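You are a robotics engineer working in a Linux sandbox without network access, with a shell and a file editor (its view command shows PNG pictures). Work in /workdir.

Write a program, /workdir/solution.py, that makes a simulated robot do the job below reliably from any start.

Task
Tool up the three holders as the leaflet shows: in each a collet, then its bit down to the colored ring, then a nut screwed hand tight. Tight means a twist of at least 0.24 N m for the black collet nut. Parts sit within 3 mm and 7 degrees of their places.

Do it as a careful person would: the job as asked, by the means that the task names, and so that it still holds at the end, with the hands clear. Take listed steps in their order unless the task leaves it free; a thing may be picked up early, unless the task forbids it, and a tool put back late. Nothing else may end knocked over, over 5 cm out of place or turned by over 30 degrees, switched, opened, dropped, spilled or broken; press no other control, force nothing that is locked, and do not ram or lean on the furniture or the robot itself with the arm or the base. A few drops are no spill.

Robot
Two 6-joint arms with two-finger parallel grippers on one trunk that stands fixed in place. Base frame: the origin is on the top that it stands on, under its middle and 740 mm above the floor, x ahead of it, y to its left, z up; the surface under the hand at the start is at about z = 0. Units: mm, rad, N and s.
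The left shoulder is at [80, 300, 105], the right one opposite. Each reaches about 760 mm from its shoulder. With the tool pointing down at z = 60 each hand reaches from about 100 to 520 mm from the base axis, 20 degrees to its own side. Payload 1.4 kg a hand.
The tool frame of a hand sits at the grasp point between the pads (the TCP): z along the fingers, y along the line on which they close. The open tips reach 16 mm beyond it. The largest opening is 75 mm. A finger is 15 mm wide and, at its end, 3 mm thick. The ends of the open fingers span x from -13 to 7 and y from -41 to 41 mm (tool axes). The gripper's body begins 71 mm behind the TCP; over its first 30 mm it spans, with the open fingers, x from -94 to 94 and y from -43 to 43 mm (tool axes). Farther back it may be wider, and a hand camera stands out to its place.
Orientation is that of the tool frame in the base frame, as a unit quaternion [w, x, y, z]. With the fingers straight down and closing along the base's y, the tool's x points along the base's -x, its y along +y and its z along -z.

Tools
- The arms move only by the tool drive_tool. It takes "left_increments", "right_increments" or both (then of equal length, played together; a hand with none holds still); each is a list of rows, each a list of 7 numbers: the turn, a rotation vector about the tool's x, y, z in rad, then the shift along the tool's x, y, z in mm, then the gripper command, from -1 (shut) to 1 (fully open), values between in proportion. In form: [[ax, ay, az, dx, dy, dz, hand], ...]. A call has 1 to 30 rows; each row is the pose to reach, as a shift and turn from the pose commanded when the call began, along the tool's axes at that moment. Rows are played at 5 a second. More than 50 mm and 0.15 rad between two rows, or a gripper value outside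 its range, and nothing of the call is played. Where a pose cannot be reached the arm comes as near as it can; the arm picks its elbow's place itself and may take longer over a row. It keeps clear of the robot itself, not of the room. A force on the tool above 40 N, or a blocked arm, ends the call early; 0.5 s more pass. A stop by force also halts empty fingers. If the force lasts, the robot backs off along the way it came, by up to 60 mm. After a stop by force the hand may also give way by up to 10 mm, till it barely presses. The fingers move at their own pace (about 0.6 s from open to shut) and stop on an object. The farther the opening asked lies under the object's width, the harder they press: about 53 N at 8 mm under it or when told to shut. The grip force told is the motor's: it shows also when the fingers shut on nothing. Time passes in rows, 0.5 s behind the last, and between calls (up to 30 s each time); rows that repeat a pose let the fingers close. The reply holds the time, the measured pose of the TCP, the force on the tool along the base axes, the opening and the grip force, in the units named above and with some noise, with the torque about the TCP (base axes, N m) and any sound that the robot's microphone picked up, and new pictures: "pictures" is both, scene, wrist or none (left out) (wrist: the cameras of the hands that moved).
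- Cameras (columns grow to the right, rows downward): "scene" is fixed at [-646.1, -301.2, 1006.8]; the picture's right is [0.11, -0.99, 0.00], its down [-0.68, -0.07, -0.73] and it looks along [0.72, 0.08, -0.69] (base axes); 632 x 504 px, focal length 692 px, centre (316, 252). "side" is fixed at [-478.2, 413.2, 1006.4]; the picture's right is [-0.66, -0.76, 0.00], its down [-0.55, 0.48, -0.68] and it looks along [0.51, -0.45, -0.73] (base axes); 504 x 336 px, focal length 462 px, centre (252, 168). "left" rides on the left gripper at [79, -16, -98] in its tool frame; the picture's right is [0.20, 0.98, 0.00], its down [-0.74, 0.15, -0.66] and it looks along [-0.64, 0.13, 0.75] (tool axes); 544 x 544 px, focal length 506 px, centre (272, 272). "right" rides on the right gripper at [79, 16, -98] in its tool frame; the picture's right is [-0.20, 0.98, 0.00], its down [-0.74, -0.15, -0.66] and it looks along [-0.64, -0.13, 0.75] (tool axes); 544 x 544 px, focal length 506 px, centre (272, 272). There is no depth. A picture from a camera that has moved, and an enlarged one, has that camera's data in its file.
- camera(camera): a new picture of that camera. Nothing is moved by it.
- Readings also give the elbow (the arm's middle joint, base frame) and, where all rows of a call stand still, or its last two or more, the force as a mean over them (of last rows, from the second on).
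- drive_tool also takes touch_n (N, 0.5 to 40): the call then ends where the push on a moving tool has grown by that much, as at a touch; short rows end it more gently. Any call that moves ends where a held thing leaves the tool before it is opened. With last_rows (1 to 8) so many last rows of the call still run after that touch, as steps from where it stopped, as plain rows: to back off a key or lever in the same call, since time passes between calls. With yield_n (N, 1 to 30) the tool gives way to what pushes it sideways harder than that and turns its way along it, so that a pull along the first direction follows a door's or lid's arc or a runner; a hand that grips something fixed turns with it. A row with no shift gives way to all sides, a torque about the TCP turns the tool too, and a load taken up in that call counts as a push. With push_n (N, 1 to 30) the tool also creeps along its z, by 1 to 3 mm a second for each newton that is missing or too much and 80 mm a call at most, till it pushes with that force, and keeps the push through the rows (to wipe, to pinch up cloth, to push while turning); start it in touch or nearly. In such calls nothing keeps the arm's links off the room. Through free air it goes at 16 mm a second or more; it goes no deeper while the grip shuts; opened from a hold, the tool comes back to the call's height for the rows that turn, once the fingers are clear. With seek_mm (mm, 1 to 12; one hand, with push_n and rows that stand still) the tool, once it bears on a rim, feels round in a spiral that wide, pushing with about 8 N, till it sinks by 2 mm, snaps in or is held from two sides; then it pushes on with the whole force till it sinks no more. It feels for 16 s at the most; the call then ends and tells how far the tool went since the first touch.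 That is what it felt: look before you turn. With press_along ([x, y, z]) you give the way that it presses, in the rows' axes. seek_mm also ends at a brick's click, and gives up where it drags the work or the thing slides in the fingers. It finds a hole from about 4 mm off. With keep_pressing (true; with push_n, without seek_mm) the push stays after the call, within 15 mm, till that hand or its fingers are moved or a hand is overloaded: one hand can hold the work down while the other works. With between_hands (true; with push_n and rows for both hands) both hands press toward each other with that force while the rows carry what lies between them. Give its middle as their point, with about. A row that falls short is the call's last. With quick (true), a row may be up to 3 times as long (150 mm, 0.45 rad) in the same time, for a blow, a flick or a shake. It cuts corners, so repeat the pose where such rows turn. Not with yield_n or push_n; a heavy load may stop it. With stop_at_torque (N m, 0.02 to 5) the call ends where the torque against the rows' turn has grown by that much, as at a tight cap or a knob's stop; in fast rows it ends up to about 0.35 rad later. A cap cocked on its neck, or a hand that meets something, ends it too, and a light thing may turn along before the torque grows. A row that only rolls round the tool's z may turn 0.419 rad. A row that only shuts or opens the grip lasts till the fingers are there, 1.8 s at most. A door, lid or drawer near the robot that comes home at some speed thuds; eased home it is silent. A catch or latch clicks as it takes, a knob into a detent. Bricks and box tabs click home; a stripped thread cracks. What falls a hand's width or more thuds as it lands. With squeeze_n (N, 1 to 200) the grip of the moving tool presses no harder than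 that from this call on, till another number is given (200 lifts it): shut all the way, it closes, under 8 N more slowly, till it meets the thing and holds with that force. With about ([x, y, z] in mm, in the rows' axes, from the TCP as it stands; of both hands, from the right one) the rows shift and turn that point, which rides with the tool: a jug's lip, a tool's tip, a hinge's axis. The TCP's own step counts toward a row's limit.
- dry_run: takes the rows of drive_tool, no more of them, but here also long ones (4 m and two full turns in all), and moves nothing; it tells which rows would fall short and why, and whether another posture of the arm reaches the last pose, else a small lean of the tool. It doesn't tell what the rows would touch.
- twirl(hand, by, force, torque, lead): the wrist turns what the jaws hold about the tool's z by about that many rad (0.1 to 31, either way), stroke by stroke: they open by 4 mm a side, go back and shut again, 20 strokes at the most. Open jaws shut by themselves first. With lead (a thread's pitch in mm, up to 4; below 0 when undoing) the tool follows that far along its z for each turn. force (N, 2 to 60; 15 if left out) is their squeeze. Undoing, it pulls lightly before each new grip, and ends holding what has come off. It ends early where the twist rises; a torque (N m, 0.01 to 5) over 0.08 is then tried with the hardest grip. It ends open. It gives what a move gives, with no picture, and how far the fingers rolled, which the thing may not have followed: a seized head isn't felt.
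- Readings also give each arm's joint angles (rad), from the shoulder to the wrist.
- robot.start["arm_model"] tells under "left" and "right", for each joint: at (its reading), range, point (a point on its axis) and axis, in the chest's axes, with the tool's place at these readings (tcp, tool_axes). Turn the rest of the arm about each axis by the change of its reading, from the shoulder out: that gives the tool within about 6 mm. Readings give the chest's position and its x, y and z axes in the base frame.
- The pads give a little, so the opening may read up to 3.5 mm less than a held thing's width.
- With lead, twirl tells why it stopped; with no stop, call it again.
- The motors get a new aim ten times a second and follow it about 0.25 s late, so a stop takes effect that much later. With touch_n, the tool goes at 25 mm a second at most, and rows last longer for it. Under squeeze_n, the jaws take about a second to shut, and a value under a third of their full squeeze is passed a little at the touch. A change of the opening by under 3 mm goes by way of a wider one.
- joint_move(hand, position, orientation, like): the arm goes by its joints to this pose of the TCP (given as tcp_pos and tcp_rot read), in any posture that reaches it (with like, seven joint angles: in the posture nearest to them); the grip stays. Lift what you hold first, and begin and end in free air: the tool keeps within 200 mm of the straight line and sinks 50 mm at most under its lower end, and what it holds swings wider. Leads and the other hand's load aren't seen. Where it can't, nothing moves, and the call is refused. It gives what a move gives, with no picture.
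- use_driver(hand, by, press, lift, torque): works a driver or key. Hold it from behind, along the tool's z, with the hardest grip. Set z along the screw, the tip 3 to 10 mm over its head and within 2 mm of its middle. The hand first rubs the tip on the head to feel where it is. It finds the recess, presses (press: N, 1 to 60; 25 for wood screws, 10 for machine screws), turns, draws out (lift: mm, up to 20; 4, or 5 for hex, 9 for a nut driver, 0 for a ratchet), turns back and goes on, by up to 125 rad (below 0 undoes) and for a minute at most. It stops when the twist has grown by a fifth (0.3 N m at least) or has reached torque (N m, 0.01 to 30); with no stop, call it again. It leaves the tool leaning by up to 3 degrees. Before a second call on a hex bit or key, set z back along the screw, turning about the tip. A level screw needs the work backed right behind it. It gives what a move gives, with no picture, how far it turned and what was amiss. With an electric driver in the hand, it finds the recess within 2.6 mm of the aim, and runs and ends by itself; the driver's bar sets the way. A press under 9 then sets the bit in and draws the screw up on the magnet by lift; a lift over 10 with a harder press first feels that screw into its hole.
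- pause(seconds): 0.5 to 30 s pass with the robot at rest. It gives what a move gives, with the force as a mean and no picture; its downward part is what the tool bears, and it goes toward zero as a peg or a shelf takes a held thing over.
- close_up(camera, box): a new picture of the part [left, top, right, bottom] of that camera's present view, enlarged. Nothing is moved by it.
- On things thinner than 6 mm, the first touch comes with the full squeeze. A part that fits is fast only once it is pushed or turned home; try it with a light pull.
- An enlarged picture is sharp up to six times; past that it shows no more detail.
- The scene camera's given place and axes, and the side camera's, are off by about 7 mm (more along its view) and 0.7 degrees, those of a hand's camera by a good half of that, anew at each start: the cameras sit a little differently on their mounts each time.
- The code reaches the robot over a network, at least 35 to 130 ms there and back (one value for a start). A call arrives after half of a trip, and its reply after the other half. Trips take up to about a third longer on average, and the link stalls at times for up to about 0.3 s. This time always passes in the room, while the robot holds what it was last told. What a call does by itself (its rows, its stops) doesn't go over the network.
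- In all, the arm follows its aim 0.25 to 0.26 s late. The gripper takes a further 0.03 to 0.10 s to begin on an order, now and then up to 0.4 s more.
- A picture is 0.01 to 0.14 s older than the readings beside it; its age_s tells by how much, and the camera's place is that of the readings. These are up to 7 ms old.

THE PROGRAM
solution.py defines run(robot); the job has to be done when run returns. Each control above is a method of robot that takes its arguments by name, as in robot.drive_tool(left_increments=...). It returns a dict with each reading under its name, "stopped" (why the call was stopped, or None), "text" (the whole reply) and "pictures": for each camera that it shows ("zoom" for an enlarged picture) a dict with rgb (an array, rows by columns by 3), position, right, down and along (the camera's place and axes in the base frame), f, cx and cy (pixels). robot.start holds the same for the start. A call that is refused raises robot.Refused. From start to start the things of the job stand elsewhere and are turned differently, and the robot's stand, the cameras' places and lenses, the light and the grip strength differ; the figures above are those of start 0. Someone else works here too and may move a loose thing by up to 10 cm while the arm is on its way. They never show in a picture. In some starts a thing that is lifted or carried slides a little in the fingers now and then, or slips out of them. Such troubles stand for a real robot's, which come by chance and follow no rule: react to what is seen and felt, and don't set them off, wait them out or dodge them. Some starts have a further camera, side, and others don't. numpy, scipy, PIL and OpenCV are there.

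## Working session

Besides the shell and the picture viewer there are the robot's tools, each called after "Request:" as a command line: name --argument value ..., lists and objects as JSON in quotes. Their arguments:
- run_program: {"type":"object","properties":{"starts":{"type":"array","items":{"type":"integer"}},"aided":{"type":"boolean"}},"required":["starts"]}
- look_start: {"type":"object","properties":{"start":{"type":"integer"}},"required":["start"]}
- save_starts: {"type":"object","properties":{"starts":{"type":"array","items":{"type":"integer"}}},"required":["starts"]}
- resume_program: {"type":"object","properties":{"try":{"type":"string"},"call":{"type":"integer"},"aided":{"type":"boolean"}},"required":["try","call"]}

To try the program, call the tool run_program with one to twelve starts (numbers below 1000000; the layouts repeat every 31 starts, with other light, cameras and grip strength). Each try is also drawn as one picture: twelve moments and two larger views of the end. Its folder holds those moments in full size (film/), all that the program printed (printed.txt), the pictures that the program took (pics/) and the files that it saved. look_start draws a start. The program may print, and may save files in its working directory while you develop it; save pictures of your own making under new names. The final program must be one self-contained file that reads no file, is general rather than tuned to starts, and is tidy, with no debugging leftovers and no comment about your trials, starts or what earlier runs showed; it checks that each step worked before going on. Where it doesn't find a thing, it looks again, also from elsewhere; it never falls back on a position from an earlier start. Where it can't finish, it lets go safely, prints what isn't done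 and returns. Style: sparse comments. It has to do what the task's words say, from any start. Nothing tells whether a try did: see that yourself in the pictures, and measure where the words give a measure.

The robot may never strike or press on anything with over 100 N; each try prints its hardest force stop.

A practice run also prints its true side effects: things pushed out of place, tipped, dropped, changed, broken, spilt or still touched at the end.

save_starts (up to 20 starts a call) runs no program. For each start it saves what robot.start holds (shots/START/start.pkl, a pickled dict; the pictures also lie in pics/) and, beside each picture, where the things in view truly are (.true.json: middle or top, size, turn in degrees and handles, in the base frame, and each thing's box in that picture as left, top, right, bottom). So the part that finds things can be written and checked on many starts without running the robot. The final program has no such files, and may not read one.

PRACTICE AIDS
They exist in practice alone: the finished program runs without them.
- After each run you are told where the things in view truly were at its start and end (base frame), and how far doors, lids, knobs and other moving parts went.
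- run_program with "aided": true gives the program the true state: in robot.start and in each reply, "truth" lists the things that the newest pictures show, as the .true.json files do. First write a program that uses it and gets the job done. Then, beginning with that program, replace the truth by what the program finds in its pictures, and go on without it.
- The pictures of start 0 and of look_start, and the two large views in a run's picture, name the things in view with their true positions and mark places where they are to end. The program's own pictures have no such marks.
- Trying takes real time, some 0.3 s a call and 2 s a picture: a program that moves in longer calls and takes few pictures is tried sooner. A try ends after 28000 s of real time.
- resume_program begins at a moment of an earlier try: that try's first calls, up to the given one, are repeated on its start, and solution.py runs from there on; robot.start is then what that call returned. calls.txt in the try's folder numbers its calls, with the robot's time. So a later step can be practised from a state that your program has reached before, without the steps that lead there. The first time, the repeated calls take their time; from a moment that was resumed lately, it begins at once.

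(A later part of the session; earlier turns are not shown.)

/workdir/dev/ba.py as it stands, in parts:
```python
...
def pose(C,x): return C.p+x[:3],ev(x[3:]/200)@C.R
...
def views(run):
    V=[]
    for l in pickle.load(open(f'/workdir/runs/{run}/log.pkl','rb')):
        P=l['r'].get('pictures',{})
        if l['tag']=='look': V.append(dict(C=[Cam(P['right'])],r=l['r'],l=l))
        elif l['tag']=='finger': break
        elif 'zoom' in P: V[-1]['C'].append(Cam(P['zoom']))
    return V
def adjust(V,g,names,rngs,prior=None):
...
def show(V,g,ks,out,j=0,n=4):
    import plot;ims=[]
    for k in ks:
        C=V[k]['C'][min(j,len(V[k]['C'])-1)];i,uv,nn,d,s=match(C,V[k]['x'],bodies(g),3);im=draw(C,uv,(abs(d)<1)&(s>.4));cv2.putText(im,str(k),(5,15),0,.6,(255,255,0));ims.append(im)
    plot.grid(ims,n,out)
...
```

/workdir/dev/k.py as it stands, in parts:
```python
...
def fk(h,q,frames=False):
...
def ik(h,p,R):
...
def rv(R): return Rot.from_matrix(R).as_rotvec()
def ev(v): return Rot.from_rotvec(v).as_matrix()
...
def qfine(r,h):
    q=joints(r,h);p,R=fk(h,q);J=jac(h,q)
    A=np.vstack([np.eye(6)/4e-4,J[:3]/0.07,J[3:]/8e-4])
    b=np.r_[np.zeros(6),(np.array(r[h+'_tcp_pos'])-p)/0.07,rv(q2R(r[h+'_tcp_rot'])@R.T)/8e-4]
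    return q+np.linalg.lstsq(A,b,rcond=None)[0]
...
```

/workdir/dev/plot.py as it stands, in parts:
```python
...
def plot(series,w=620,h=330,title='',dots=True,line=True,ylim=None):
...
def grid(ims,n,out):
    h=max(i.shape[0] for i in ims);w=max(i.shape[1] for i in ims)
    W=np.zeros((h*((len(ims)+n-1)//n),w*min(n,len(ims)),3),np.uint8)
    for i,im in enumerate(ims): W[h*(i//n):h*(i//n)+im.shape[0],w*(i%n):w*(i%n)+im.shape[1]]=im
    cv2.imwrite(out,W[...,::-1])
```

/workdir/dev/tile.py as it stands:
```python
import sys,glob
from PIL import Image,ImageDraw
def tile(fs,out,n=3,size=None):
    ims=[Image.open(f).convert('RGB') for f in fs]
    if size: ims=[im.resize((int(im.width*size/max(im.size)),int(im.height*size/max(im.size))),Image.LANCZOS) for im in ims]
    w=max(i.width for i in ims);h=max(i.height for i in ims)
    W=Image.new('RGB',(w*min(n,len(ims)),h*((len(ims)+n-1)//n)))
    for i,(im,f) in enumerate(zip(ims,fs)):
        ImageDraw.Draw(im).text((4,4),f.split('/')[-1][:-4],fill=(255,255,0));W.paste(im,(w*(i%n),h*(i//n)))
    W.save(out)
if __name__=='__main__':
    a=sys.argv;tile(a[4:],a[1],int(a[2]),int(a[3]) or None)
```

```bash
cd /workdir; python3 dev/tile.py v/a.png 3 544 runs/009_start1/pics/{002_right,003_zoom,011_right,013_zoom,019_right,020_zoom,024_right,025_zoom,030_zoom}.png; python3 dev/tile.py v/b.png 3 544 runs/009_start1/pics/{031_right,032_zoom,034_zoom,049_right,053_right,056_right,060_zoom,063_zoom,064_zoom}.png; ls runs/005_start1/pics; nproc; free -g
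```

```text
000_left.json
000_left.png
000_right.json
000_right.png
000_scene.json
000_scene.png
000_side.json
000_side.png
001_zoom.json
001_zoom.png
002_zoom.json
002_zoom.png
003_zoom.json
003_zoom.png
004_zoom.json
004_zoom.png
005_zoom.json
005_zoom.png
006_zoom.json
006_zoom.png
008_right.json
008_right.png
008_scene.json
008_scene.png
009_right.json
009_right.png
009_scene.json
009_scene.png
010_right.json
010_right.png
010_scene.json
010_scene.png
011_right.json
011_right.png
011_scene.json
011_scene.png
012_right.json
012_right.png
012_scene.json
012_scene.png
013_right.json
013_right.png
013_scene.json
013_scene.png
2
               total        used        free      shared  buff/cache   available
Mem:               3           0           3           0           0           3
Swap:              0           0           0
```

View /workdir/v/a.png

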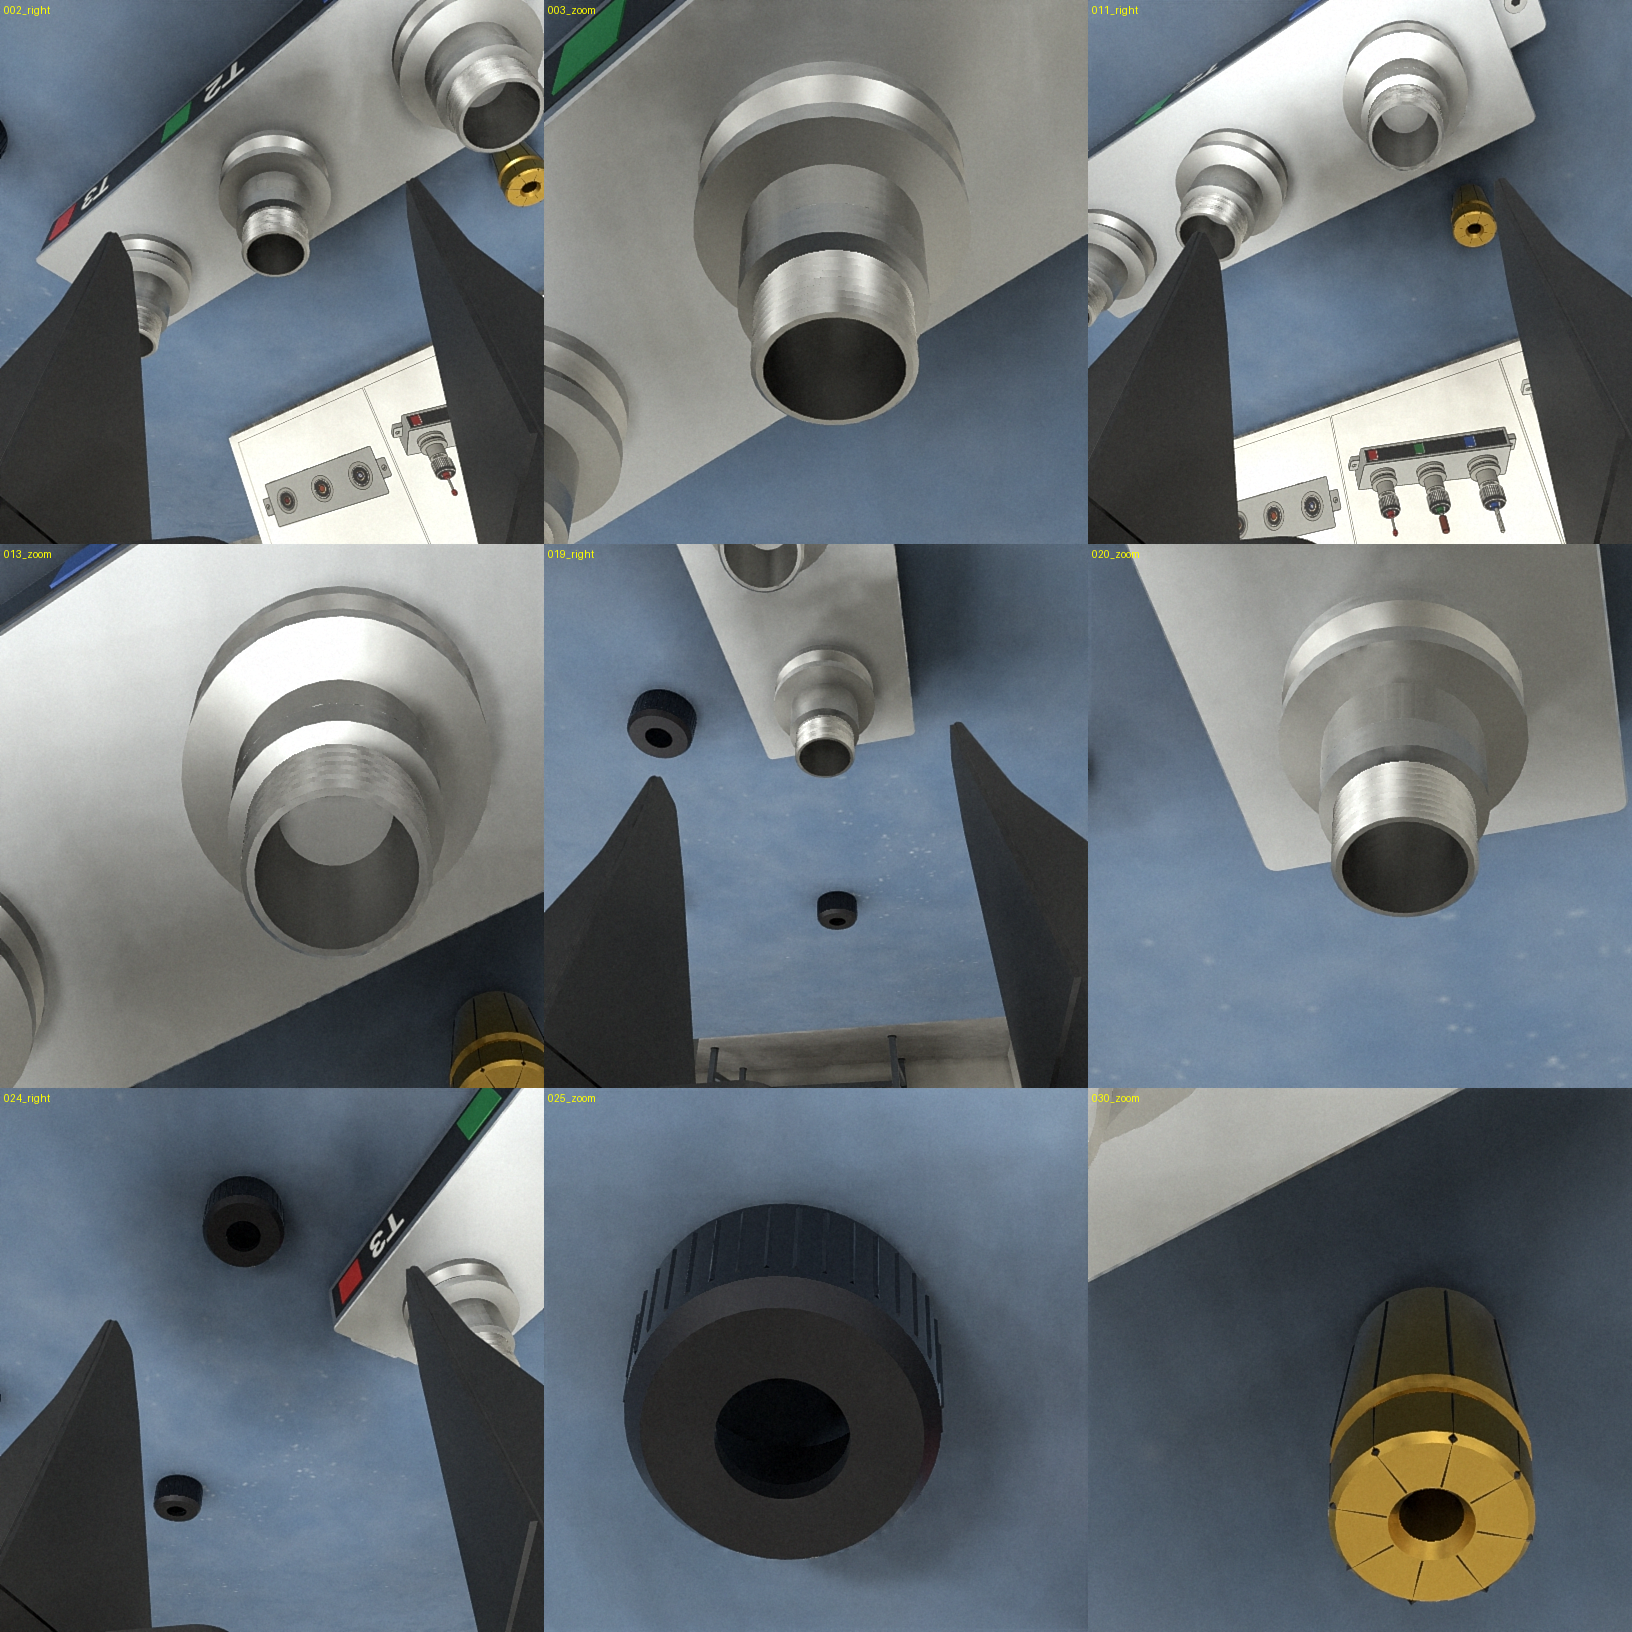

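View /workdir/v/b.png

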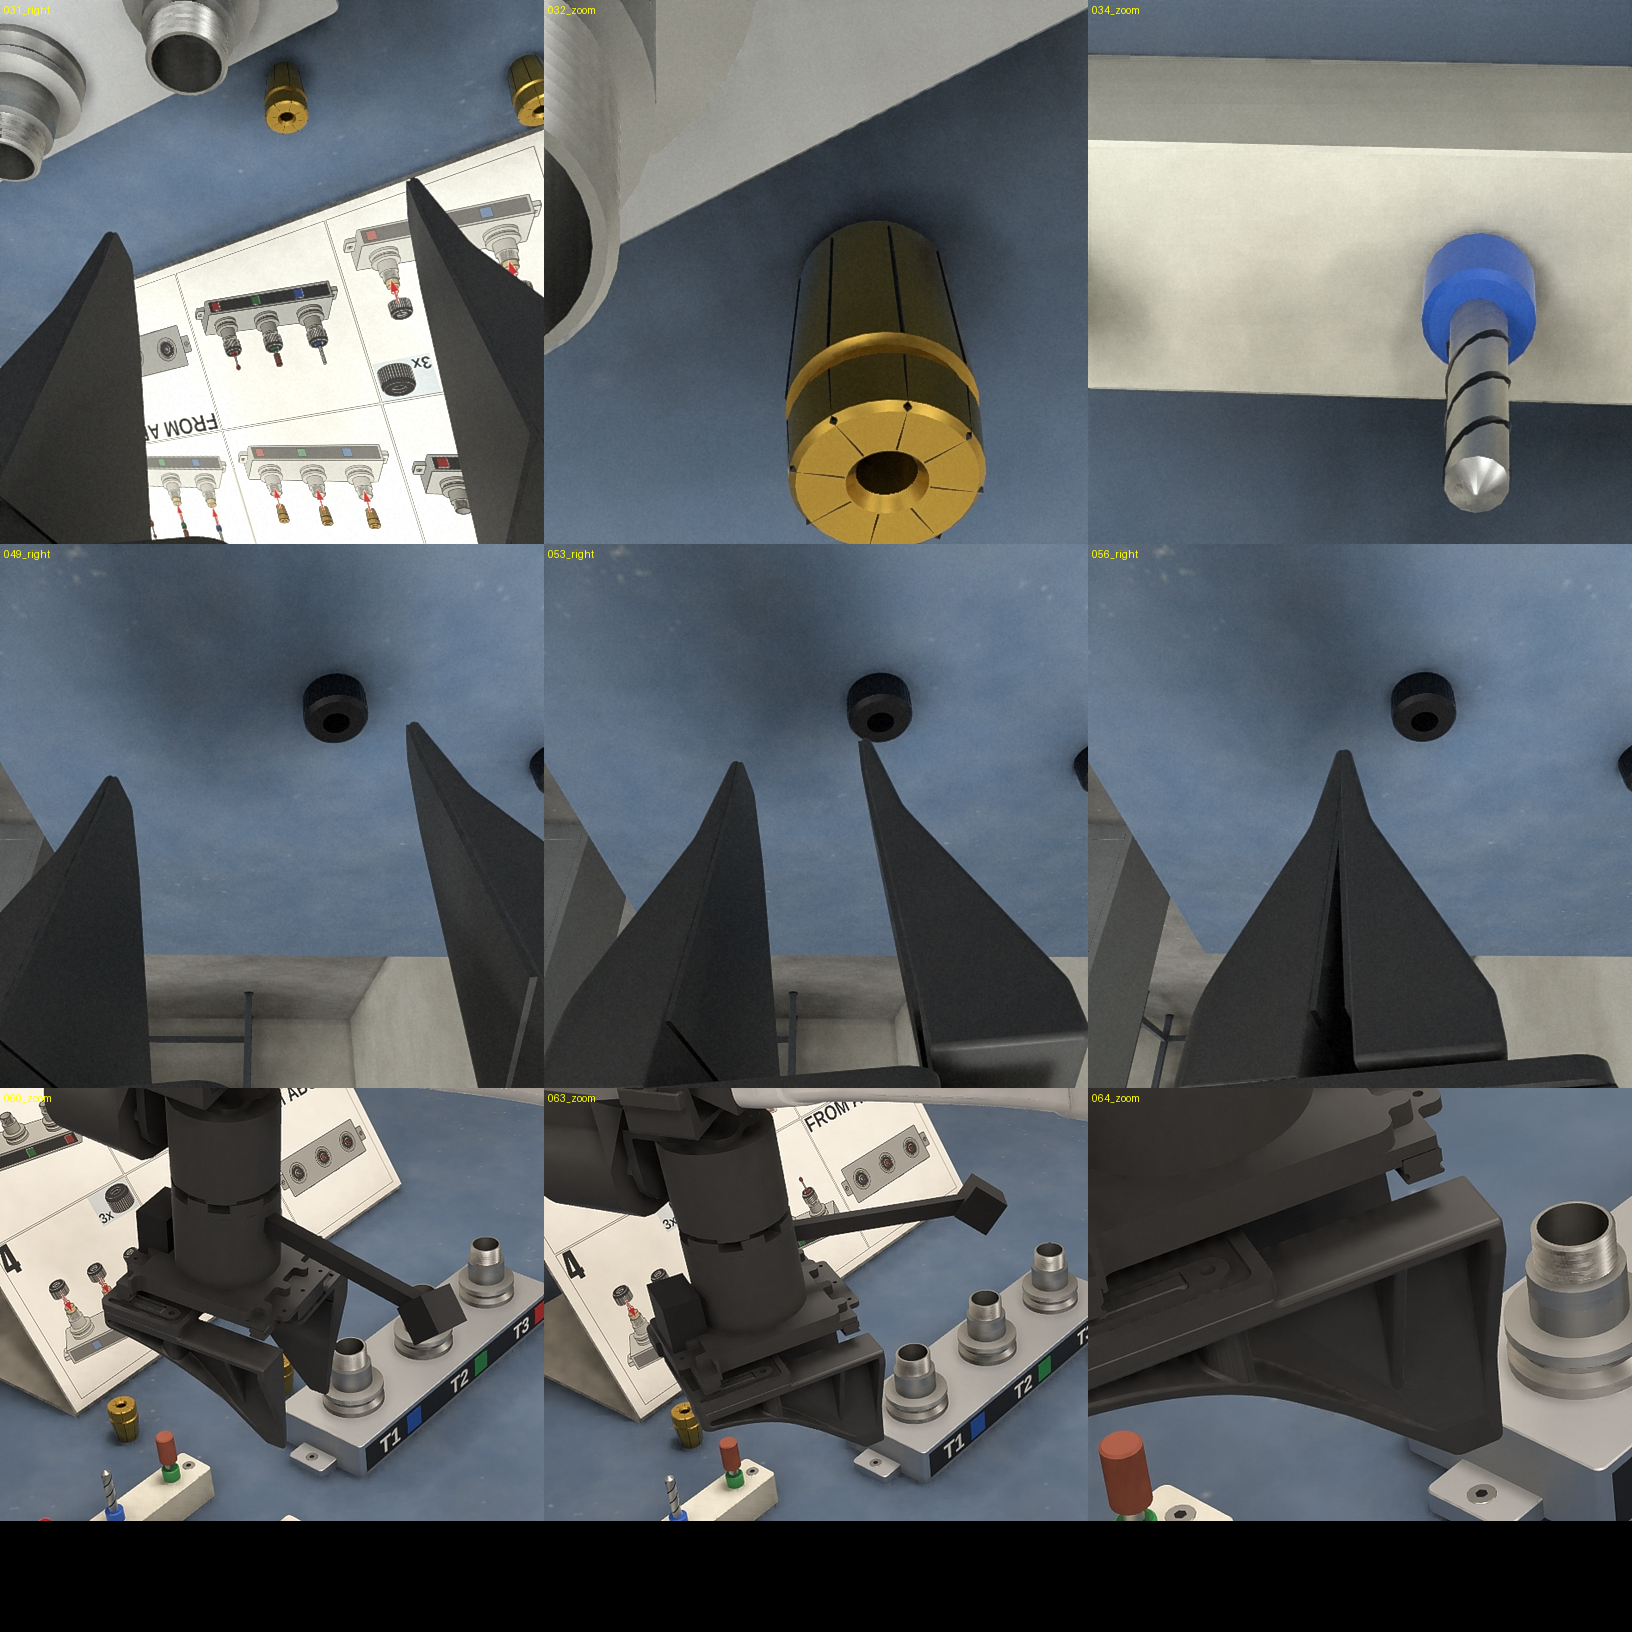

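```bash
cd /workdir; cat > dev/an1.py <<'E'
from ba import *
g,X=pickle.load(open('/tmp/ba.pkl','rb'))
print({k:round(float(v),2) for k,v in g.items()})
V=views('009_start1')
good=[k for k in range(len(V)) if k not in(4,5,11,12)]
D=[]
for k,(v,x) in enumerate(zip(V,X)):
    C=v['C'][0];p,R=pose(C,x);r=v['r'];q=qfine(r,'right');tp,tR=fk('right',q)
    qc=ik('right',v['l']['cp'],v['l']['cR'])
    D.append((q,tp,tR,C.p,C.R,p,R,qc))
    dR=R@C.R.T
    print(k,q,'tcp err',p+dR@(tp-C.p)-tp,'rot(tool)',np.degrees(tR.T@rv(dR)),'cam(tool)',tR.T@(p-C.p))
def model(t,d):
    q,tp,tR,cp,cR=d[:5]
    p,R=fk('right',q+t[:6]);m=tR.T@(cp-tp)+t[6:9];M=ev(t[9:12])@tR.T@cR
    return p+R@m,R@M
def res(t,ks):
    o=[]
    for k in ks:
        p,R=model(t,D[k]);d=D[k];e=rv(d[6]@R.T);o.append(np.r_[d[5]-p+np.cross(e,d[6][:,2]*200),e*200])
    return np.array(o)
s=least_squares(lambda t:np.r_[res(t,good).ravel(),t[:6]/.05,t[6:9]/4,t[9:12]/.007],np.zeros(12),loss='soft_l1')
print(s.x);print(res(s.x,range(len(V))))
E
cd dev; python3 an1.py
```

```text
{'sp': 85.62, 'hz': 74.72, 'rm': 10.62, 'rt': 11.79, 'zb': 60.61, 'rb': 15.04, 'zf': 42.7, 'rf': 23.17, 'zg1': 42.5, 'zg0': 30.42, 'H': 26.1, 'L': 125.75, 'Wa': 40.52, 'Wb': 40.06, 'sL': 73.68, 'sW': 14.64, 'sH': 24.94, 'rr': 5.86, 'zr': 34.27, 'sx': 65.68, 'rs': 4.47, 'dz': 62.43, 'dz0': 42.0, 'dr': 5.98, 'bz': 62.0, 'br': 4.0, 'c0': 7.34, 'c1': 10.1, 'cz1': 22.4, 'cg': 8.5, 'cz2': 24.65, 'ct': 10.11, 'cz3': 29.6, 'cH': 31.0, 'cr': 9.5, 'ck': 4.12, 'cb': 2.99, 'czb': 29.1, 'nR': 16.94, 'nz': 17.96, 'nr': 15.02, 'nH': 21.0, 'nh': 7.2, 'rx': 416.9, 'ry': -219.32, 'ra': -45.08, 'sx0': 261.6, 'sy0': 7.1, 'sa': -45.0, 'c1x': 413.93, 'c1y': -106.15, 'c2x': 379.88, 'c2y': 10.34, 'n1x': 420.23, 'n1y': -359.87}
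0 [ 0.228  0.229  1.543  1.227  1.551 -0.014] tcp err [ 1.346  0.796 -8.687] rot(tool) [ 1.466  3.011 -2.233] cam(tool) [-4.834 -0.147  5.215]
1 [ 0.225 -0.075  1.937  0.873  1.548 -0.019] tcp err [  2.272   1.014 -10.345] rot(tool) [ 1.515  3.212 -2.499] cam(tool) [-3.028 -0.438  6.602]
2 [ 0.18   0.204  1.541  1.265  1.456 -0.852] tcp err [-0.706  4.278 -7.58 ] rot(tool) [-0.815  3.131 -2.248] cam(tool) [-6.878 -1.457  3.598]
3 [0.23  0.323 1.375 1.37  1.62  0.922] tcp err [ 2.145 -1.794 -8.318] rot(tool) [ 3.265  0.561 -2.496] cam(tool) [-2.283  1.873  8.745]
4 [0.427 0.385 1.312 1.428 1.593 0.016] tcp err [ 5.293  0.66  -8.827] rot(tool) [ 3.001  3.919 -2.354] cam(tool) [-11.066   0.776   4.645]
5 [ 0.567  0.291  1.433  1.438  1.588 -1.157] tcp err [ 0.194 -1.697 -7.485] rot(tool) [-1.308  2.703 -2.136] cam(tool) [-2.644 -5.169  3.564]
6 [ 0.061  0.416  1.281  1.284  1.573 -0.042] tcp err [ 0.938  3.204 -7.449] rot(tool) [ 1.426  2.979 -2.675] cam(tool) [-4.482  2.071  3.959]
7 [0.133 0.476 1.1   1.452 1.702 0.984] tcp err [ 1.633 -1.408 -8.154] rot(tool) [ 3.422  0.415 -2.856] cam(tool) [-0.531  2.019  8.886]
8 [-0.101 -0.148  1.821  0.929  1.34  -0.365] tcp err [  2.123   5.95  -11.147] rot(tool) [ 0.326  3.261 -1.908] cam(tool) [-2.307  2.975  7.21 ]
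9 [-0.148  0.335  1.424  1.279  1.552  0.007] tcp err [ 4.211  3.895 -9.239] rot(tool) [ 0.391  3.005 -3.305] cam(tool) [-6.969  0.611  5.757]
10 [-0.159 -0.093  1.831  0.99   1.557  0.005] tcp err [  6.308   3.852 -12.957] rot(tool) [ 0.558  2.684 -3.432] cam(tool) [-3.687  0.973 10.736]
11 [0.521 0.311 1.386 1.253 1.587 0.077] tcp err [ 3.004 -1.849 -8.863] rot(tool) [ 1.865  1.775 -2.124] cam(tool) [-2.648 -2.627  7.184]
12 [0.517 0.023 1.695 1.014 1.59  0.077] tcp err [  2.129  -0.007 -11.88 ] rot(tool) [ 1.891  1.832 -2.408] cam(tool) [ 0.498 -1.083  9.691]
13 [0.999 0.457 1.22  1.447 1.588 0.054] tcp err [ 8.081 -2.981 -8.661] rot(tool) [ 2.554  2.878 -2.443] cam(tool) [-6.435 -7.03   5.695]
14 [ 1.004 -0.015  1.681  1.145  1.595  0.059] tcp err [  7.946  -3.673 -11.113] rot(tool) [ 2.293  3.24  -2.667] cam(tool) [-2.858 -8.151  7.392]
15 [0.967 0.436 1.243 1.442 1.588 0.599] tcp err [ 7.763 -3.487 -9.667] rot(tool) [ 3.642  1.176 -2.799] cam(tool) [-6.92  -3.659  9.282]
16 [ 1.026  0.471  1.232  1.456  1.587 -0.525] tcp err [ 6.616 -4.017 -8.609] rot(tool) [ 0.381  4.085 -2.32 ] cam(tool) [-2.818 -9.058  3.417]
17 [0.855 0.492 1.197 1.449 1.587 0.051] tcp err [ 5.769 -2.268 -7.571] rot(tool) [ 2.452  2.914 -2.775] cam(tool) [-6.584 -5.102  4.447]
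18 [1.122 0.587 1.056 1.473 1.585 0.065] tcp err [ 8.291 -2.77  -9.953] rot(tool) [ 2.699  3.14  -2.657] cam(tool) [-6.047 -7.368  6.658]
[ 0.014  0.031 -0.016  0.032  0.033 -0.029 -4.851  2.081  3.234  0.002  0.004 -0.001]
[[-0.011  0.759 -0.4    1.387  0.304 -0.881]
 [ 0.078  0.991 -3.011  0.139  0.687  0.229]
 [ 0.601  1.538  0.803  0.91  -0.569 -0.085]
 [ 1.21   2.191  1.511  0.582  0.09  -0.74 ]
 [ 3.774 -0.999 -0.845 -4.52   1.619 -1.134]
 [ 3.96  -3.108  0.244  1.445 -0.908 -1.752]
 [-0.133  2.957  2.339  1.096 -0.132  0.457]
 [ 1.055  2.518  2.448  0.219  0.819 -0.342]
 [-0.73   4.467 -2.817  0.487 -0.404  0.441]
 [ 3.593  6.201 -0.49   5.109 -0.642  3.084]
 [ 4.459  6.612 -5.268  2.229 -1.37   4.528]
 [ 2.246 -2.331  1.435  2.477 -2.942 -1.524]
 [ 0.026 -0.788 -2.421  1.718 -3.101 -0.547]
 [ 7.834 -3.916  0.563 -0.855 -1.234 -0.659]
 [ 5.911 -5.808 -4.01  -1.855 -0.391 -0.296]
 [ 5.827 -2.355  0.651 -1.108 -1.495  0.59 ]
 [ 8.68  -5.689 -0.492 -1.836 -0.041 -1.124]
 [ 5.339 -2.775  1.752 -0.866 -0.73   0.513]
 [ 8.527 -3.698  0.053 -1.797 -1.228  0.066]]
```

```bash
cd /workdir; cat > dev/an2.py <<'E'
from ba import *
g,X=pickle.load(open('/tmp/ba.pkl','rb'))
V=views('009_start1')
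good=[k for k in range(len(V)) if k not in(4,5,11,12)]
D=[]
for k,(v,x) in enumerate(zip(V,X)):
    C=v['C'][0];p,R=pose(C,x);r=v['r'];q=qfine(r,'right');tp,tR=fk('right',q)
    qc=ik('right',v['l']['cp'],v['l']['cR'])
    D.append((q,tp,tR,C.p,C.R,p,R,qc))
Q0=np.array([.4,.3,1.4,1.3,1.57,0])
def model(t,d):
    q,tp,tR,cp,cR=d[:5]
    p,R=fk('right',q+t[:6]+t[12:18]*(q-Q0)+t[24:30]*np.sign(d[7]-q));m=tR.T@(cp-tp)+t[6:9];M=ev(t[9:12])@tR.T@cR
    W=ev(t[21:24]);o=np.array([60,-300,0.])
    return W@(p+R@m-o)+o+t[18:21],W@R@M
def res(t,ks):
    o=[]
    for k in ks:
        p,R=model(t,D[k]);d=D[k];e=rv(d[6]@R.T);o.append(np.r_[d[5]-p+np.cross(e,d[6][:,2]*200),e*200*.5])
    return np.array(o)
for name,gs,bs,bl in [('gain',.03,1e-3,1e-5),('base',1e-5,1,1e-5),('both',.03,1,1e-5),('gain+backlash',.03,1e-3,.005)]:
    S=np.r_[[.05]*6,[4]*3,[.007]*3,[gs]*6,[10*bs]*3,[.02*bs]*3,[bl]*6]
    s=least_squares(lambda u:np.r_[res(u*S,good).ravel()/.7,u],np.zeros(30),loss='soft_l1');t=s.x*S
    print(name,s.cost);print(t.reshape(5,6));print(res(t,range(len(V))) if name=='gain' else res(t,good).std(0))
E
cd dev; python3 an2.py
```

```text
gain 59.033173964126746
[[ 0.009  0.04  -0.009  0.017  0.031 -0.035]
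 [-3.579  2.872 -1.173  0.004  0.005 -0.002]
 [-0.029 -0.017  0.008  0.019  0.03   0.003]
 [ 0.     0.    -0.    -0.    -0.     0.   ]
 [-0.    -0.     0.    -0.    -0.    -0.   ]]
[[-0.23  -0.432  0.374  0.718  0.062 -1.065]
 [ 0.453 -0.084 -0.159  0.285  0.149 -0.499]
 [ 0.27   0.686  1.566  0.092 -0.298 -1.033]
 [ 0.153  0.139  1.572  0.425 -0.231 -0.729]
 [ 2.742 -0.218 -1.293 -2.187  0.767 -0.606]
 [ 1.325 -0.339  0.271  0.657 -0.645 -0.814]
 [-0.886 -0.195  1.736  0.607  0.248 -0.877]
 [-0.486 -0.455  1.246  0.423  0.435 -0.755]
 [-1.203 -0.319  0.207 -0.063 -0.315 -1.665]
 [ 2.126  0.924 -0.465  2.546 -0.228 -0.165]
 [ 3.341  1.413 -2.409  1.256 -1.114  0.552]
 [ 0.482 -0.612  1.624  1.32  -1.342 -0.497]
 [-1.488  0.912 -0.179  1.199 -1.588  0.03 ]
 [ 1.093 -0.116 -0.416 -0.483 -0.541  1.295]
 [-0.16  -2.036 -1.766 -0.374 -0.248  1.541]
 [-0.082  0.742 -0.127 -0.497 -0.788  1.975]
 [ 0.996 -1.613 -1.584 -1.113  0.067  0.988]
 [ 0.289  0.801  0.549 -0.537 -0.243  1.463]
 [-0.677  0.018 -1.978 -1.231 -0.412  2.017]]
base 34.45459430090119
[[ 0.005  0.014  0.019  0.035  0.027 -0.037]
 [-3.633  2.322  2.255  0.001  0.002 -0.002]
 [-0.     0.     0.    -0.     0.     0.   ]
 [12.923  5.912 -4.277  0.004 -0.02   0.001]
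 [-0.    -0.     0.    -0.     0.    -0.   ]]
[1.586 0.665 0.718 0.423 0.274 0.7  ]
both 33.037630160487005
[[ 0.005  0.023  0.002  0.042  0.027 -0.038]
 [-3.513  2.358  2.22   0.002  0.002 -0.002]
 [-0.006  0.001  0.007  0.005  0.008  0.   ]
 [10.895  4.754 -5.393  0.004 -0.02   0.001]
 [-0.    -0.     0.    -0.    -0.    -0.   ]]
[1.51  0.65  0.681 0.433 0.286 0.632]
gain+backlash 46.900849492122404
[[ 0.009  0.042 -0.011  0.02   0.031 -0.034]
 [-3.54   2.467 -1.047  0.004  0.002 -0.001]
 [-0.026 -0.009  0.006  0.023  0.034  0.002]
 [ 0.     0.    -0.    -0.    -0.     0.   ]
 [-0.002 -0.001  0.003 -0.    -0.004 -0.001]]
[1.149 0.562 1.139 0.681 0.324 1.076]
```

```bash
cd /workdir; cat >> dev/an2.py <<'E'
g.update(sp=85,L=125,Wa=40,Wb=40,H=26,hz=74,rm=10.5,rt=12,zb=60,zf=42,zg0=30,zg1=38,rx=417.1,ry=-219.2,ra=-45,sH=25,zr=34,rr=6,dz=63,sL=74,sW=15)
for k,(v,d) in enumerate(zip(V,D)):
    p,R=model(t,d);C=v['C'][0];v['x']=np.r_[p-C.p,200*rv(R@C.R.T)]
Z=[v['C'] for v in V]
for v in V: v['C']=v['C'][:1]
adjust(V,g,[],[5,5,4,4,3,3])
for v,z in zip(V,Z): v['C']=z
N=[k for k in G if k not in('bz','br','sx0','sy0','sa','cg','cH','nH','sp','ra','rx','ry')]
adjust(V,g,[],[4,4,3,3])
adjust(V,g,N,[4,4,3,3,3,3,2,2])
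print({k:round(float(v),2) for k,v in g.items()})
pickle.dump((g,[v['x'] for v in V]),open('/tmp/ba3.pkl','wb'))
show(V,g,[0,4,5,8,10,11,13,17,18],'/workdir/v/a.png',1,3)
E
cd dev; sed -i "s/^for name,gs,bs,bl in .*/for name,gs,bs,bl in [('both',.03,1,1e-5)]:/" an2.py; time python3 an2.py
```

```text
both 33.037630160487005
[[ 0.005  0.023  0.002  0.042  0.027 -0.038]
 [-3.513  2.358  2.22   0.002  0.002 -0.002]
 [-0.006  0.001  0.007  0.005  0.008  0.   ]
 [10.895  4.754 -5.393  0.004 -0.02   0.001]
 [-0.    -0.     0.    -0.    -0.    -0.   ]]
[1.51  0.65  0.681 0.433 0.286 0.632]
5 [1.81 0.9  1.06 0.53 1.42 1.94 1.19 1.38 0.81 1.65 1.5  1.6  1.82 1.24 1.4  2.07 2.27 1.35 1.28]
5 [1.71 0.71 0.9  0.37 1.36 1.64 1.   0.98 0.39 1.73 1.29 1.15 1.77 0.53 0.77 1.38 1.92 0.91 0.83]
4 [1.28 0.46 0.6  0.3  0.94 1.19 0.83 0.73 0.3  1.26 0.89 0.85 1.38 0.4  0.49 0.68 1.55 0.5  0.48]
4 [1.03 0.36 0.5  0.29 0.87 0.9  0.63 0.63 0.29 1.23 0.73 0.69 1.25 0.37 0.42 0.46 1.28 0.36 0.38]
3 [0.58 0.25 0.37 0.27 0.54 0.59 0.55 0.57 0.27 0.72 0.53 0.52 0.9  0.32 0.36 0.32 0.87 0.31 0.34]
3 [0.39 0.25 0.35 0.27 0.56 0.49 0.53 0.54 0.26 0.48 0.54 0.43 0.82 0.31 0.35 0.32 0.69 0.3  0.35]
4 [0.5  0.43 0.51 0.39 0.92 0.62 0.78 0.69 0.46 0.5  0.5  0.7  0.9  0.37 0.43 0.47 0.76 0.46 0.42]
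4 [0.46 0.43 0.5  0.38 0.93 0.6  0.71 0.6  0.42 0.39 0.44 0.66 0.85 0.36 0.41 0.46 0.61 0.45 0.4 ]
3 [0.35 0.39 0.43 0.35 0.58 0.47 0.58 0.54 0.4  0.36 0.28 0.47 0.54 0.3  0.38 0.4  0.48 0.39 0.35]
3 [0.34 0.39 0.43 0.35 0.56 0.48 0.52 0.51 0.42 0.36 0.27 0.47 0.56 0.31 0.37 0.41 0.46 0.38 0.34]
4 [0.4  0.41 0.49 0.38 0.97 0.59 0.51 0.52 0.43 0.38 0.37 0.65 0.79 0.35 0.41 0.46 0.47 0.41 0.38]
4 [0.32 0.39 0.37 0.34 0.98 0.53 0.36 0.38 0.34 0.31 0.37 0.67 0.8  0.25 0.31 0.34 0.33 0.28 0.29]
3 [0.23 0.36 0.26 0.27 0.6  0.41 0.28 0.27 0.28 0.27 0.27 0.51 0.47 0.23 0.29 0.28 0.26 0.24 0.24]
3 [0.2  0.35 0.24 0.25 0.61 0.4  0.25 0.25 0.27 0.29 0.28 0.5  0.45 0.23 0.29 0.28 0.24 0.23 0.24]
3 [0.2  0.35 0.24 0.24 0.63 0.39 0.24 0.26 0.25 0.29 0.29 0.51 0.45 0.23 0.29 0.28 0.23 0.21 0.24]
3 [0.19 0.34 0.24 0.24 0.63 0.38 0.22 0.25 0.24 0.31 0.25 0.51 0.45 0.22 0.28 0.27 0.22 0.22 0.25]
2 [0.17 0.27 0.17 0.2  0.4  0.27 0.19 0.2  0.22 0.3  0.17 0.33 0.27 0.2  0.26 0.25 0.19 0.2  0.25]
2 [0.16 0.27 0.17 0.19 0.4  0.27 0.19 0.19 0.22 0.29 0.17 0.33 0.27 0.2  0.26 0.25 0.18 0.2  0.23]
{'sp': 85.0, 'hz': 74.66, 'rm': 10.56, 'rt': 11.86, 'zb': 60.67, 'rb': 14.96, 'zf': 42.64, 'rf': 22.98, 'zg1': 38.65, 'zg0': 30.57, 'H': 26.05, 'L': 125.07, 'Wa': 40.02, 'Wb': 40.14, 'sL': 73.69, 'sW': 14.73, 'sH': 25.1, 'rr': 5.86, 'zr': 34.38, 'sx': 65.7, 'rs': 4.49, 'dz': 62.6, 'dz0': 42.08, 'dr': 5.98, 'bz': 62.0, 'br': 4.0, 'c0': 7.44, 'c1': 9.97, 'cz1': 22.16, 'cg': 8.5, 'cz2': 23.12, 'ct': 10.07, 'cz3': 29.54, 'cH': 31.0, 'cr': 9.57, 'ck': 4.13, 'cb': 3.06, 'czb': 29.04, 'nR': 16.9, 'nz': 17.86, 'nr': 14.99, 'nH': 21.0, 'nh': 7.17, 'rx': 417.1, 'ry': -219.2, 'ra': -45.0, 'sx0': 261.6, 'sy0': 7.1, 'sa': -45.0, 'c1x': 414.03, 'c1y': -106.37, 'c2x': 379.85, 'c2y': 10.24, 'n1x': 420.29, 'n1y': -358.93}
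real	0m44.095s
user	0m59.447s
sys	0m0.283s
```

View /workdir/v/a.png

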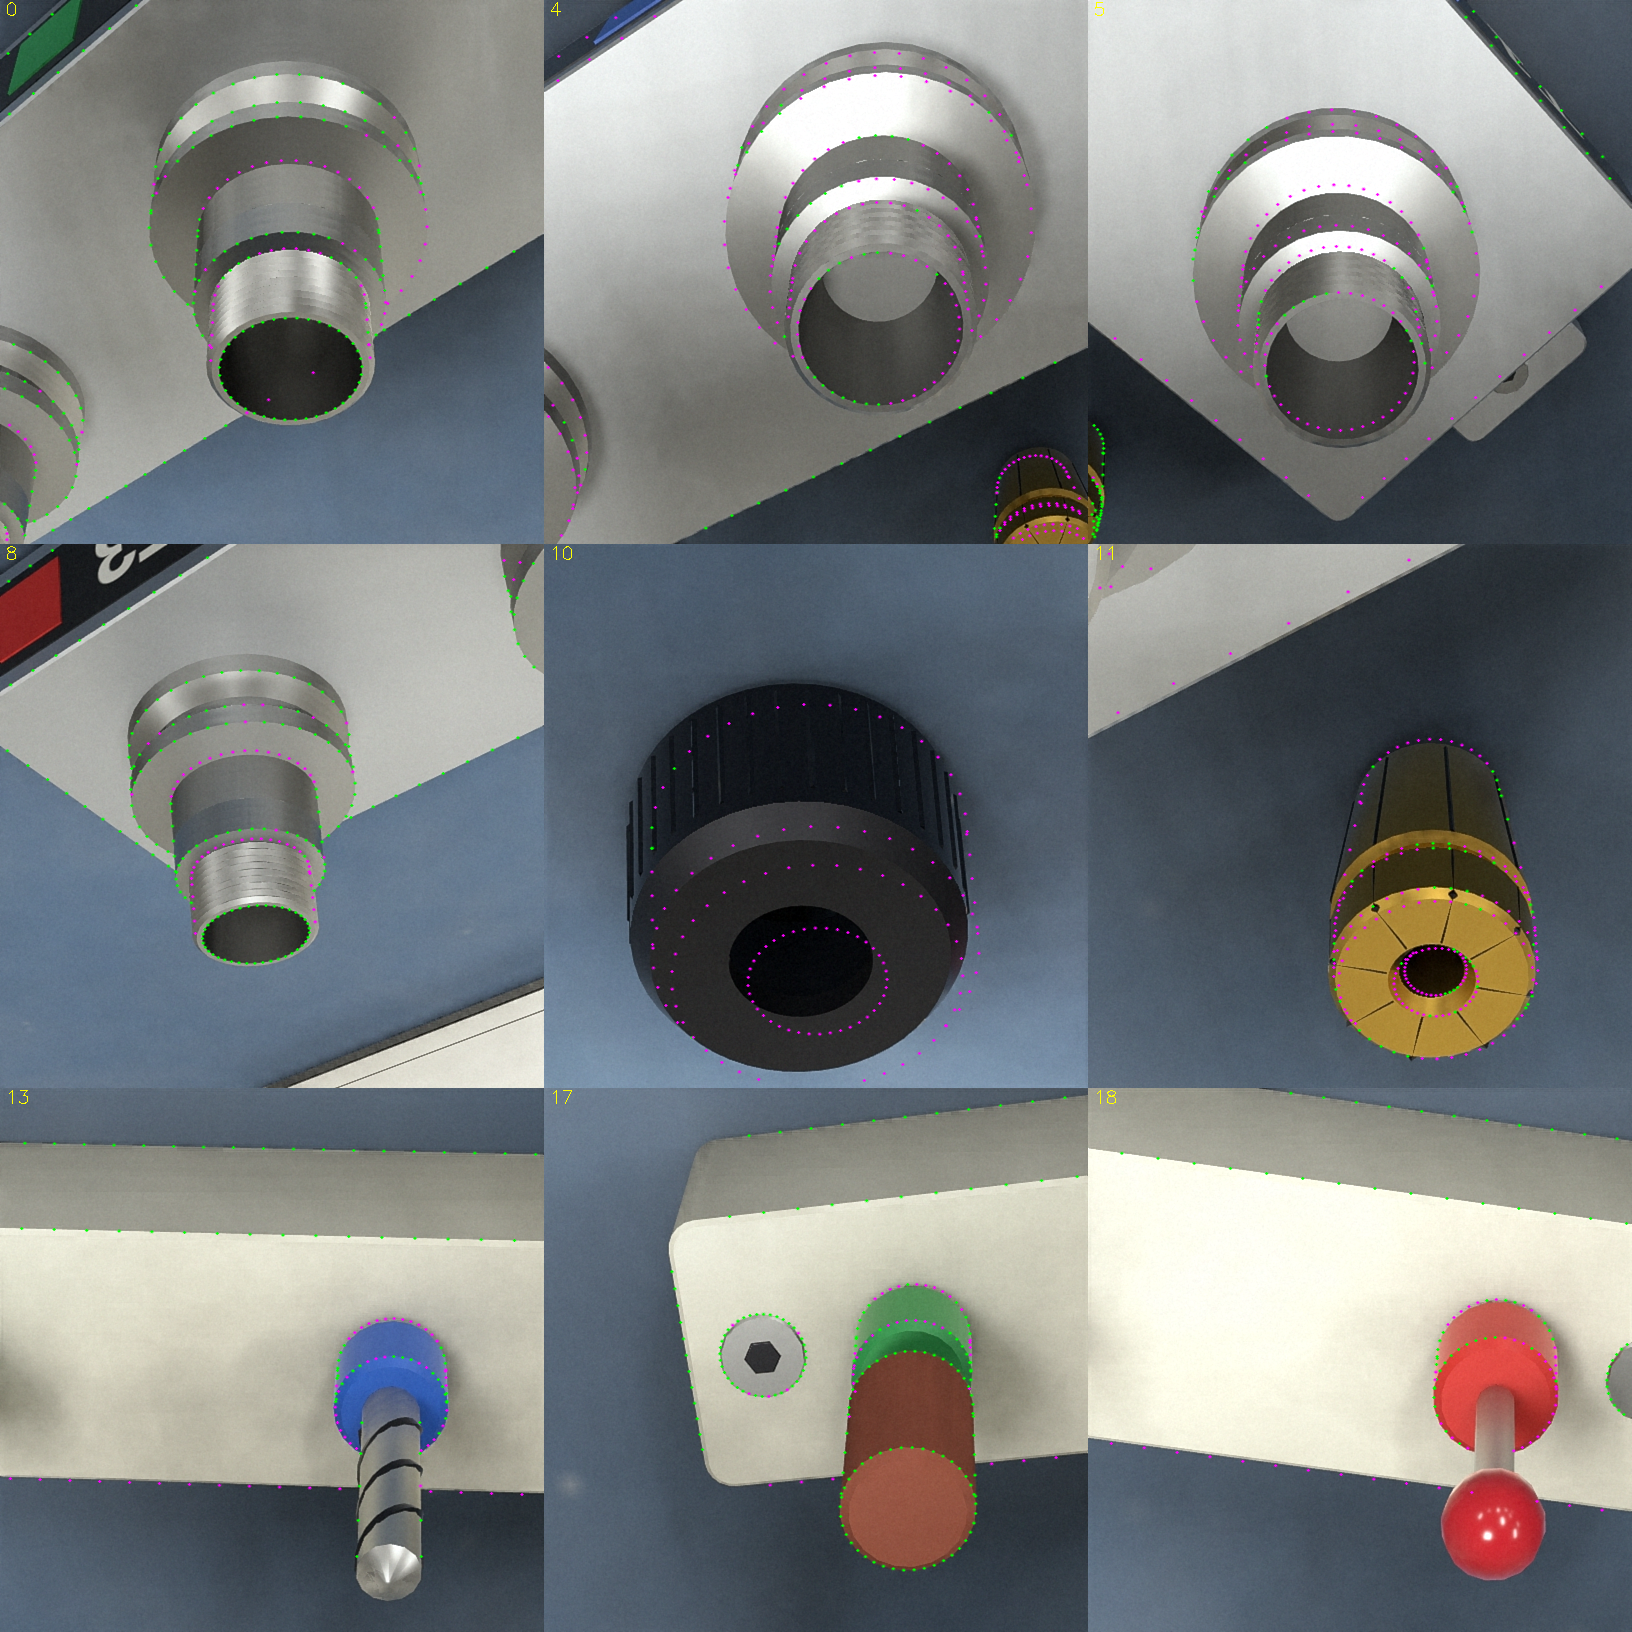

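```bash
cd /workdir; cat > dev/fing.py <<'E'
from eng import *
import plot
ims=[]
for n in ['049','050','052','053','054','056']:
    im=cv2.imread(f'/workdir/runs/009_start1/pics/{n}_right.png')[...,::-1].copy()
    b=cv2.GaussianBlur(im,(0,0),.8).max(2)
    m=(b<85).astype(np.uint8);m=cv2.morphologyEx(m,cv2.MORPH_OPEN,np.ones((3,3)))
    cs,_=cv2.findContours(m,cv2.RETR_EXTERNAL,cv2.CHAIN_APPROX_NONE)
    for c in cs:
        if cv2.contourArea(c)>8000:
            a=cv2.approxPolyDP(c,1.5,True)[:,0];print(n,[tuple(map(int,p)) for p in a if p[1]<400 ])
    im=(255*(im/255.)**.55).astype(np.uint8)
    if n in('049','052','053','056'): ims.append(cv2.resize(im[150:],None,fx=1.6,fy=1.6,interpolation=cv2.INTER_CUBIC))
plot.grid(ims,2,'/workdir/v/a.png')
E
cd dev; python3 fing.py; cd ..; python3 dev/tile.py v/b.png 3 600 runs/009_start1/pics/{057_zoom,061_zoom,064_zoom,067_zoom,070_zoom,073_zoom}.png
```

```text
049 [(108, 232), (104, 235), (55, 308), (51, 305), (45, 294), (43, 294), (30, 335), (0, 367), (132, 267), (117, 234)]
049 [(412, 178), (407, 181), (406, 185), (407, 206), (418, 276), (543, 297), (474, 246), (417, 179)]
050 [(135, 227), (130, 232), (90, 299), (67, 326), (62, 323), (47, 297), (43, 294), (16, 383), (165, 330), (157, 259), (144, 230)]
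050 [(380, 184), (376, 186), (376, 197), (389, 285), (543, 341), (441, 257), (428, 244), (385, 184)]
052 [(43, 294), (192, 330), (184, 260), (170, 223), (163, 222), (159, 225), (122, 293), (78, 347), (46, 295)]
052 [(253, 80), (252, 90), (255, 94), (253, 98), (259, 97), (258, 92), (262, 92), (264, 96), (261, 103), (265, 105), (263, 100), (268, 99), (270, 107), (265, 111), (263, 107), (260, 107), (260, 115), (263, 116), (265, 113), (266, 119), (256, 126), (256, 131), (258, 132), (256, 140), (258, 144), (262, 144), (263, 149), (268, 153), (281, 156), (283, 160), (295, 163), (298, 169), (302, 171), (306, 185), (318, 195), (328, 198), (344, 197), (346, 200), (361, 298), (543, 392), (393, 253), (356, 191), (367, 175), (366, 151), (358, 132), (349, 130), (339, 124), (317, 126), (315, 128), (310, 128), (307, 124), (301, 124), (300, 126), (298, 121), (291, 119), (293, 115), (286, 120), (285, 116), (279, 115), (277, 113), (278, 110), (273, 108), (274, 105), (276, 107), (279, 106), (277, 100), (271, 96), (273, 92), (268, 91), (267, 96), (263, 87), (260, 89), (258, 87), (262, 85), (261, 80)]
053 [(365, 269), (353, 252), (327, 199), (329, 197), (335, 198), (350, 194), (364, 181), (367, 175), (367, 159), (362, 139), (356, 132), (347, 128), (326, 126), (317, 128), (303, 136), (299, 135), (295, 141), (294, 138), (289, 136), (291, 130), (288, 130), (287, 134), (283, 134), (276, 129), (274, 133), (274, 125), (264, 115), (260, 119), (255, 118), (257, 123), (253, 129), (243, 124), (243, 128), (235, 130), (235, 134), (238, 135), (242, 132), (244, 138), (238, 144), (237, 150), (242, 147), (243, 151), (248, 152), (251, 158), (256, 157), (259, 152), (272, 155), (280, 155), (282, 153), (284, 157), (287, 157), (290, 152), (294, 152), (295, 155), (292, 157), (292, 161), (295, 161), (300, 167), (306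, 184), (318, 195), (314, 198), (318, 231), (218, 316), (210, 251), (199, 220), (190, 217), (187, 219), (151, 293), (73, 393), (72, 389), (81, 353), (46, 295), (43, 294), (37, 308), (33, 329)]
054 [(326, 272), (317, 255), (297, 203), (293, 199), (284, 203), (285, 235), (239, 262), (235, 239), (226, 213), (218, 212), (215, 214), (183, 289), (81, 352), (47, 296), (40, 290), (36, 278), (33, 275), (6, 274), (0, 271), (0, 292), (2, 298), (5, 299), (7, 295), (12, 293), (34, 293), (33, 299), (23, 297), (22, 303), (27, 300), (32, 303), (23, 311), (28, 316), (32, 312), (36, 315)]
056 [(43, 294), (18, 380), (283, 276), (265, 216), (260, 206), (251, 206), (248, 209), (222, 283), (81, 353), (48, 298)]
```

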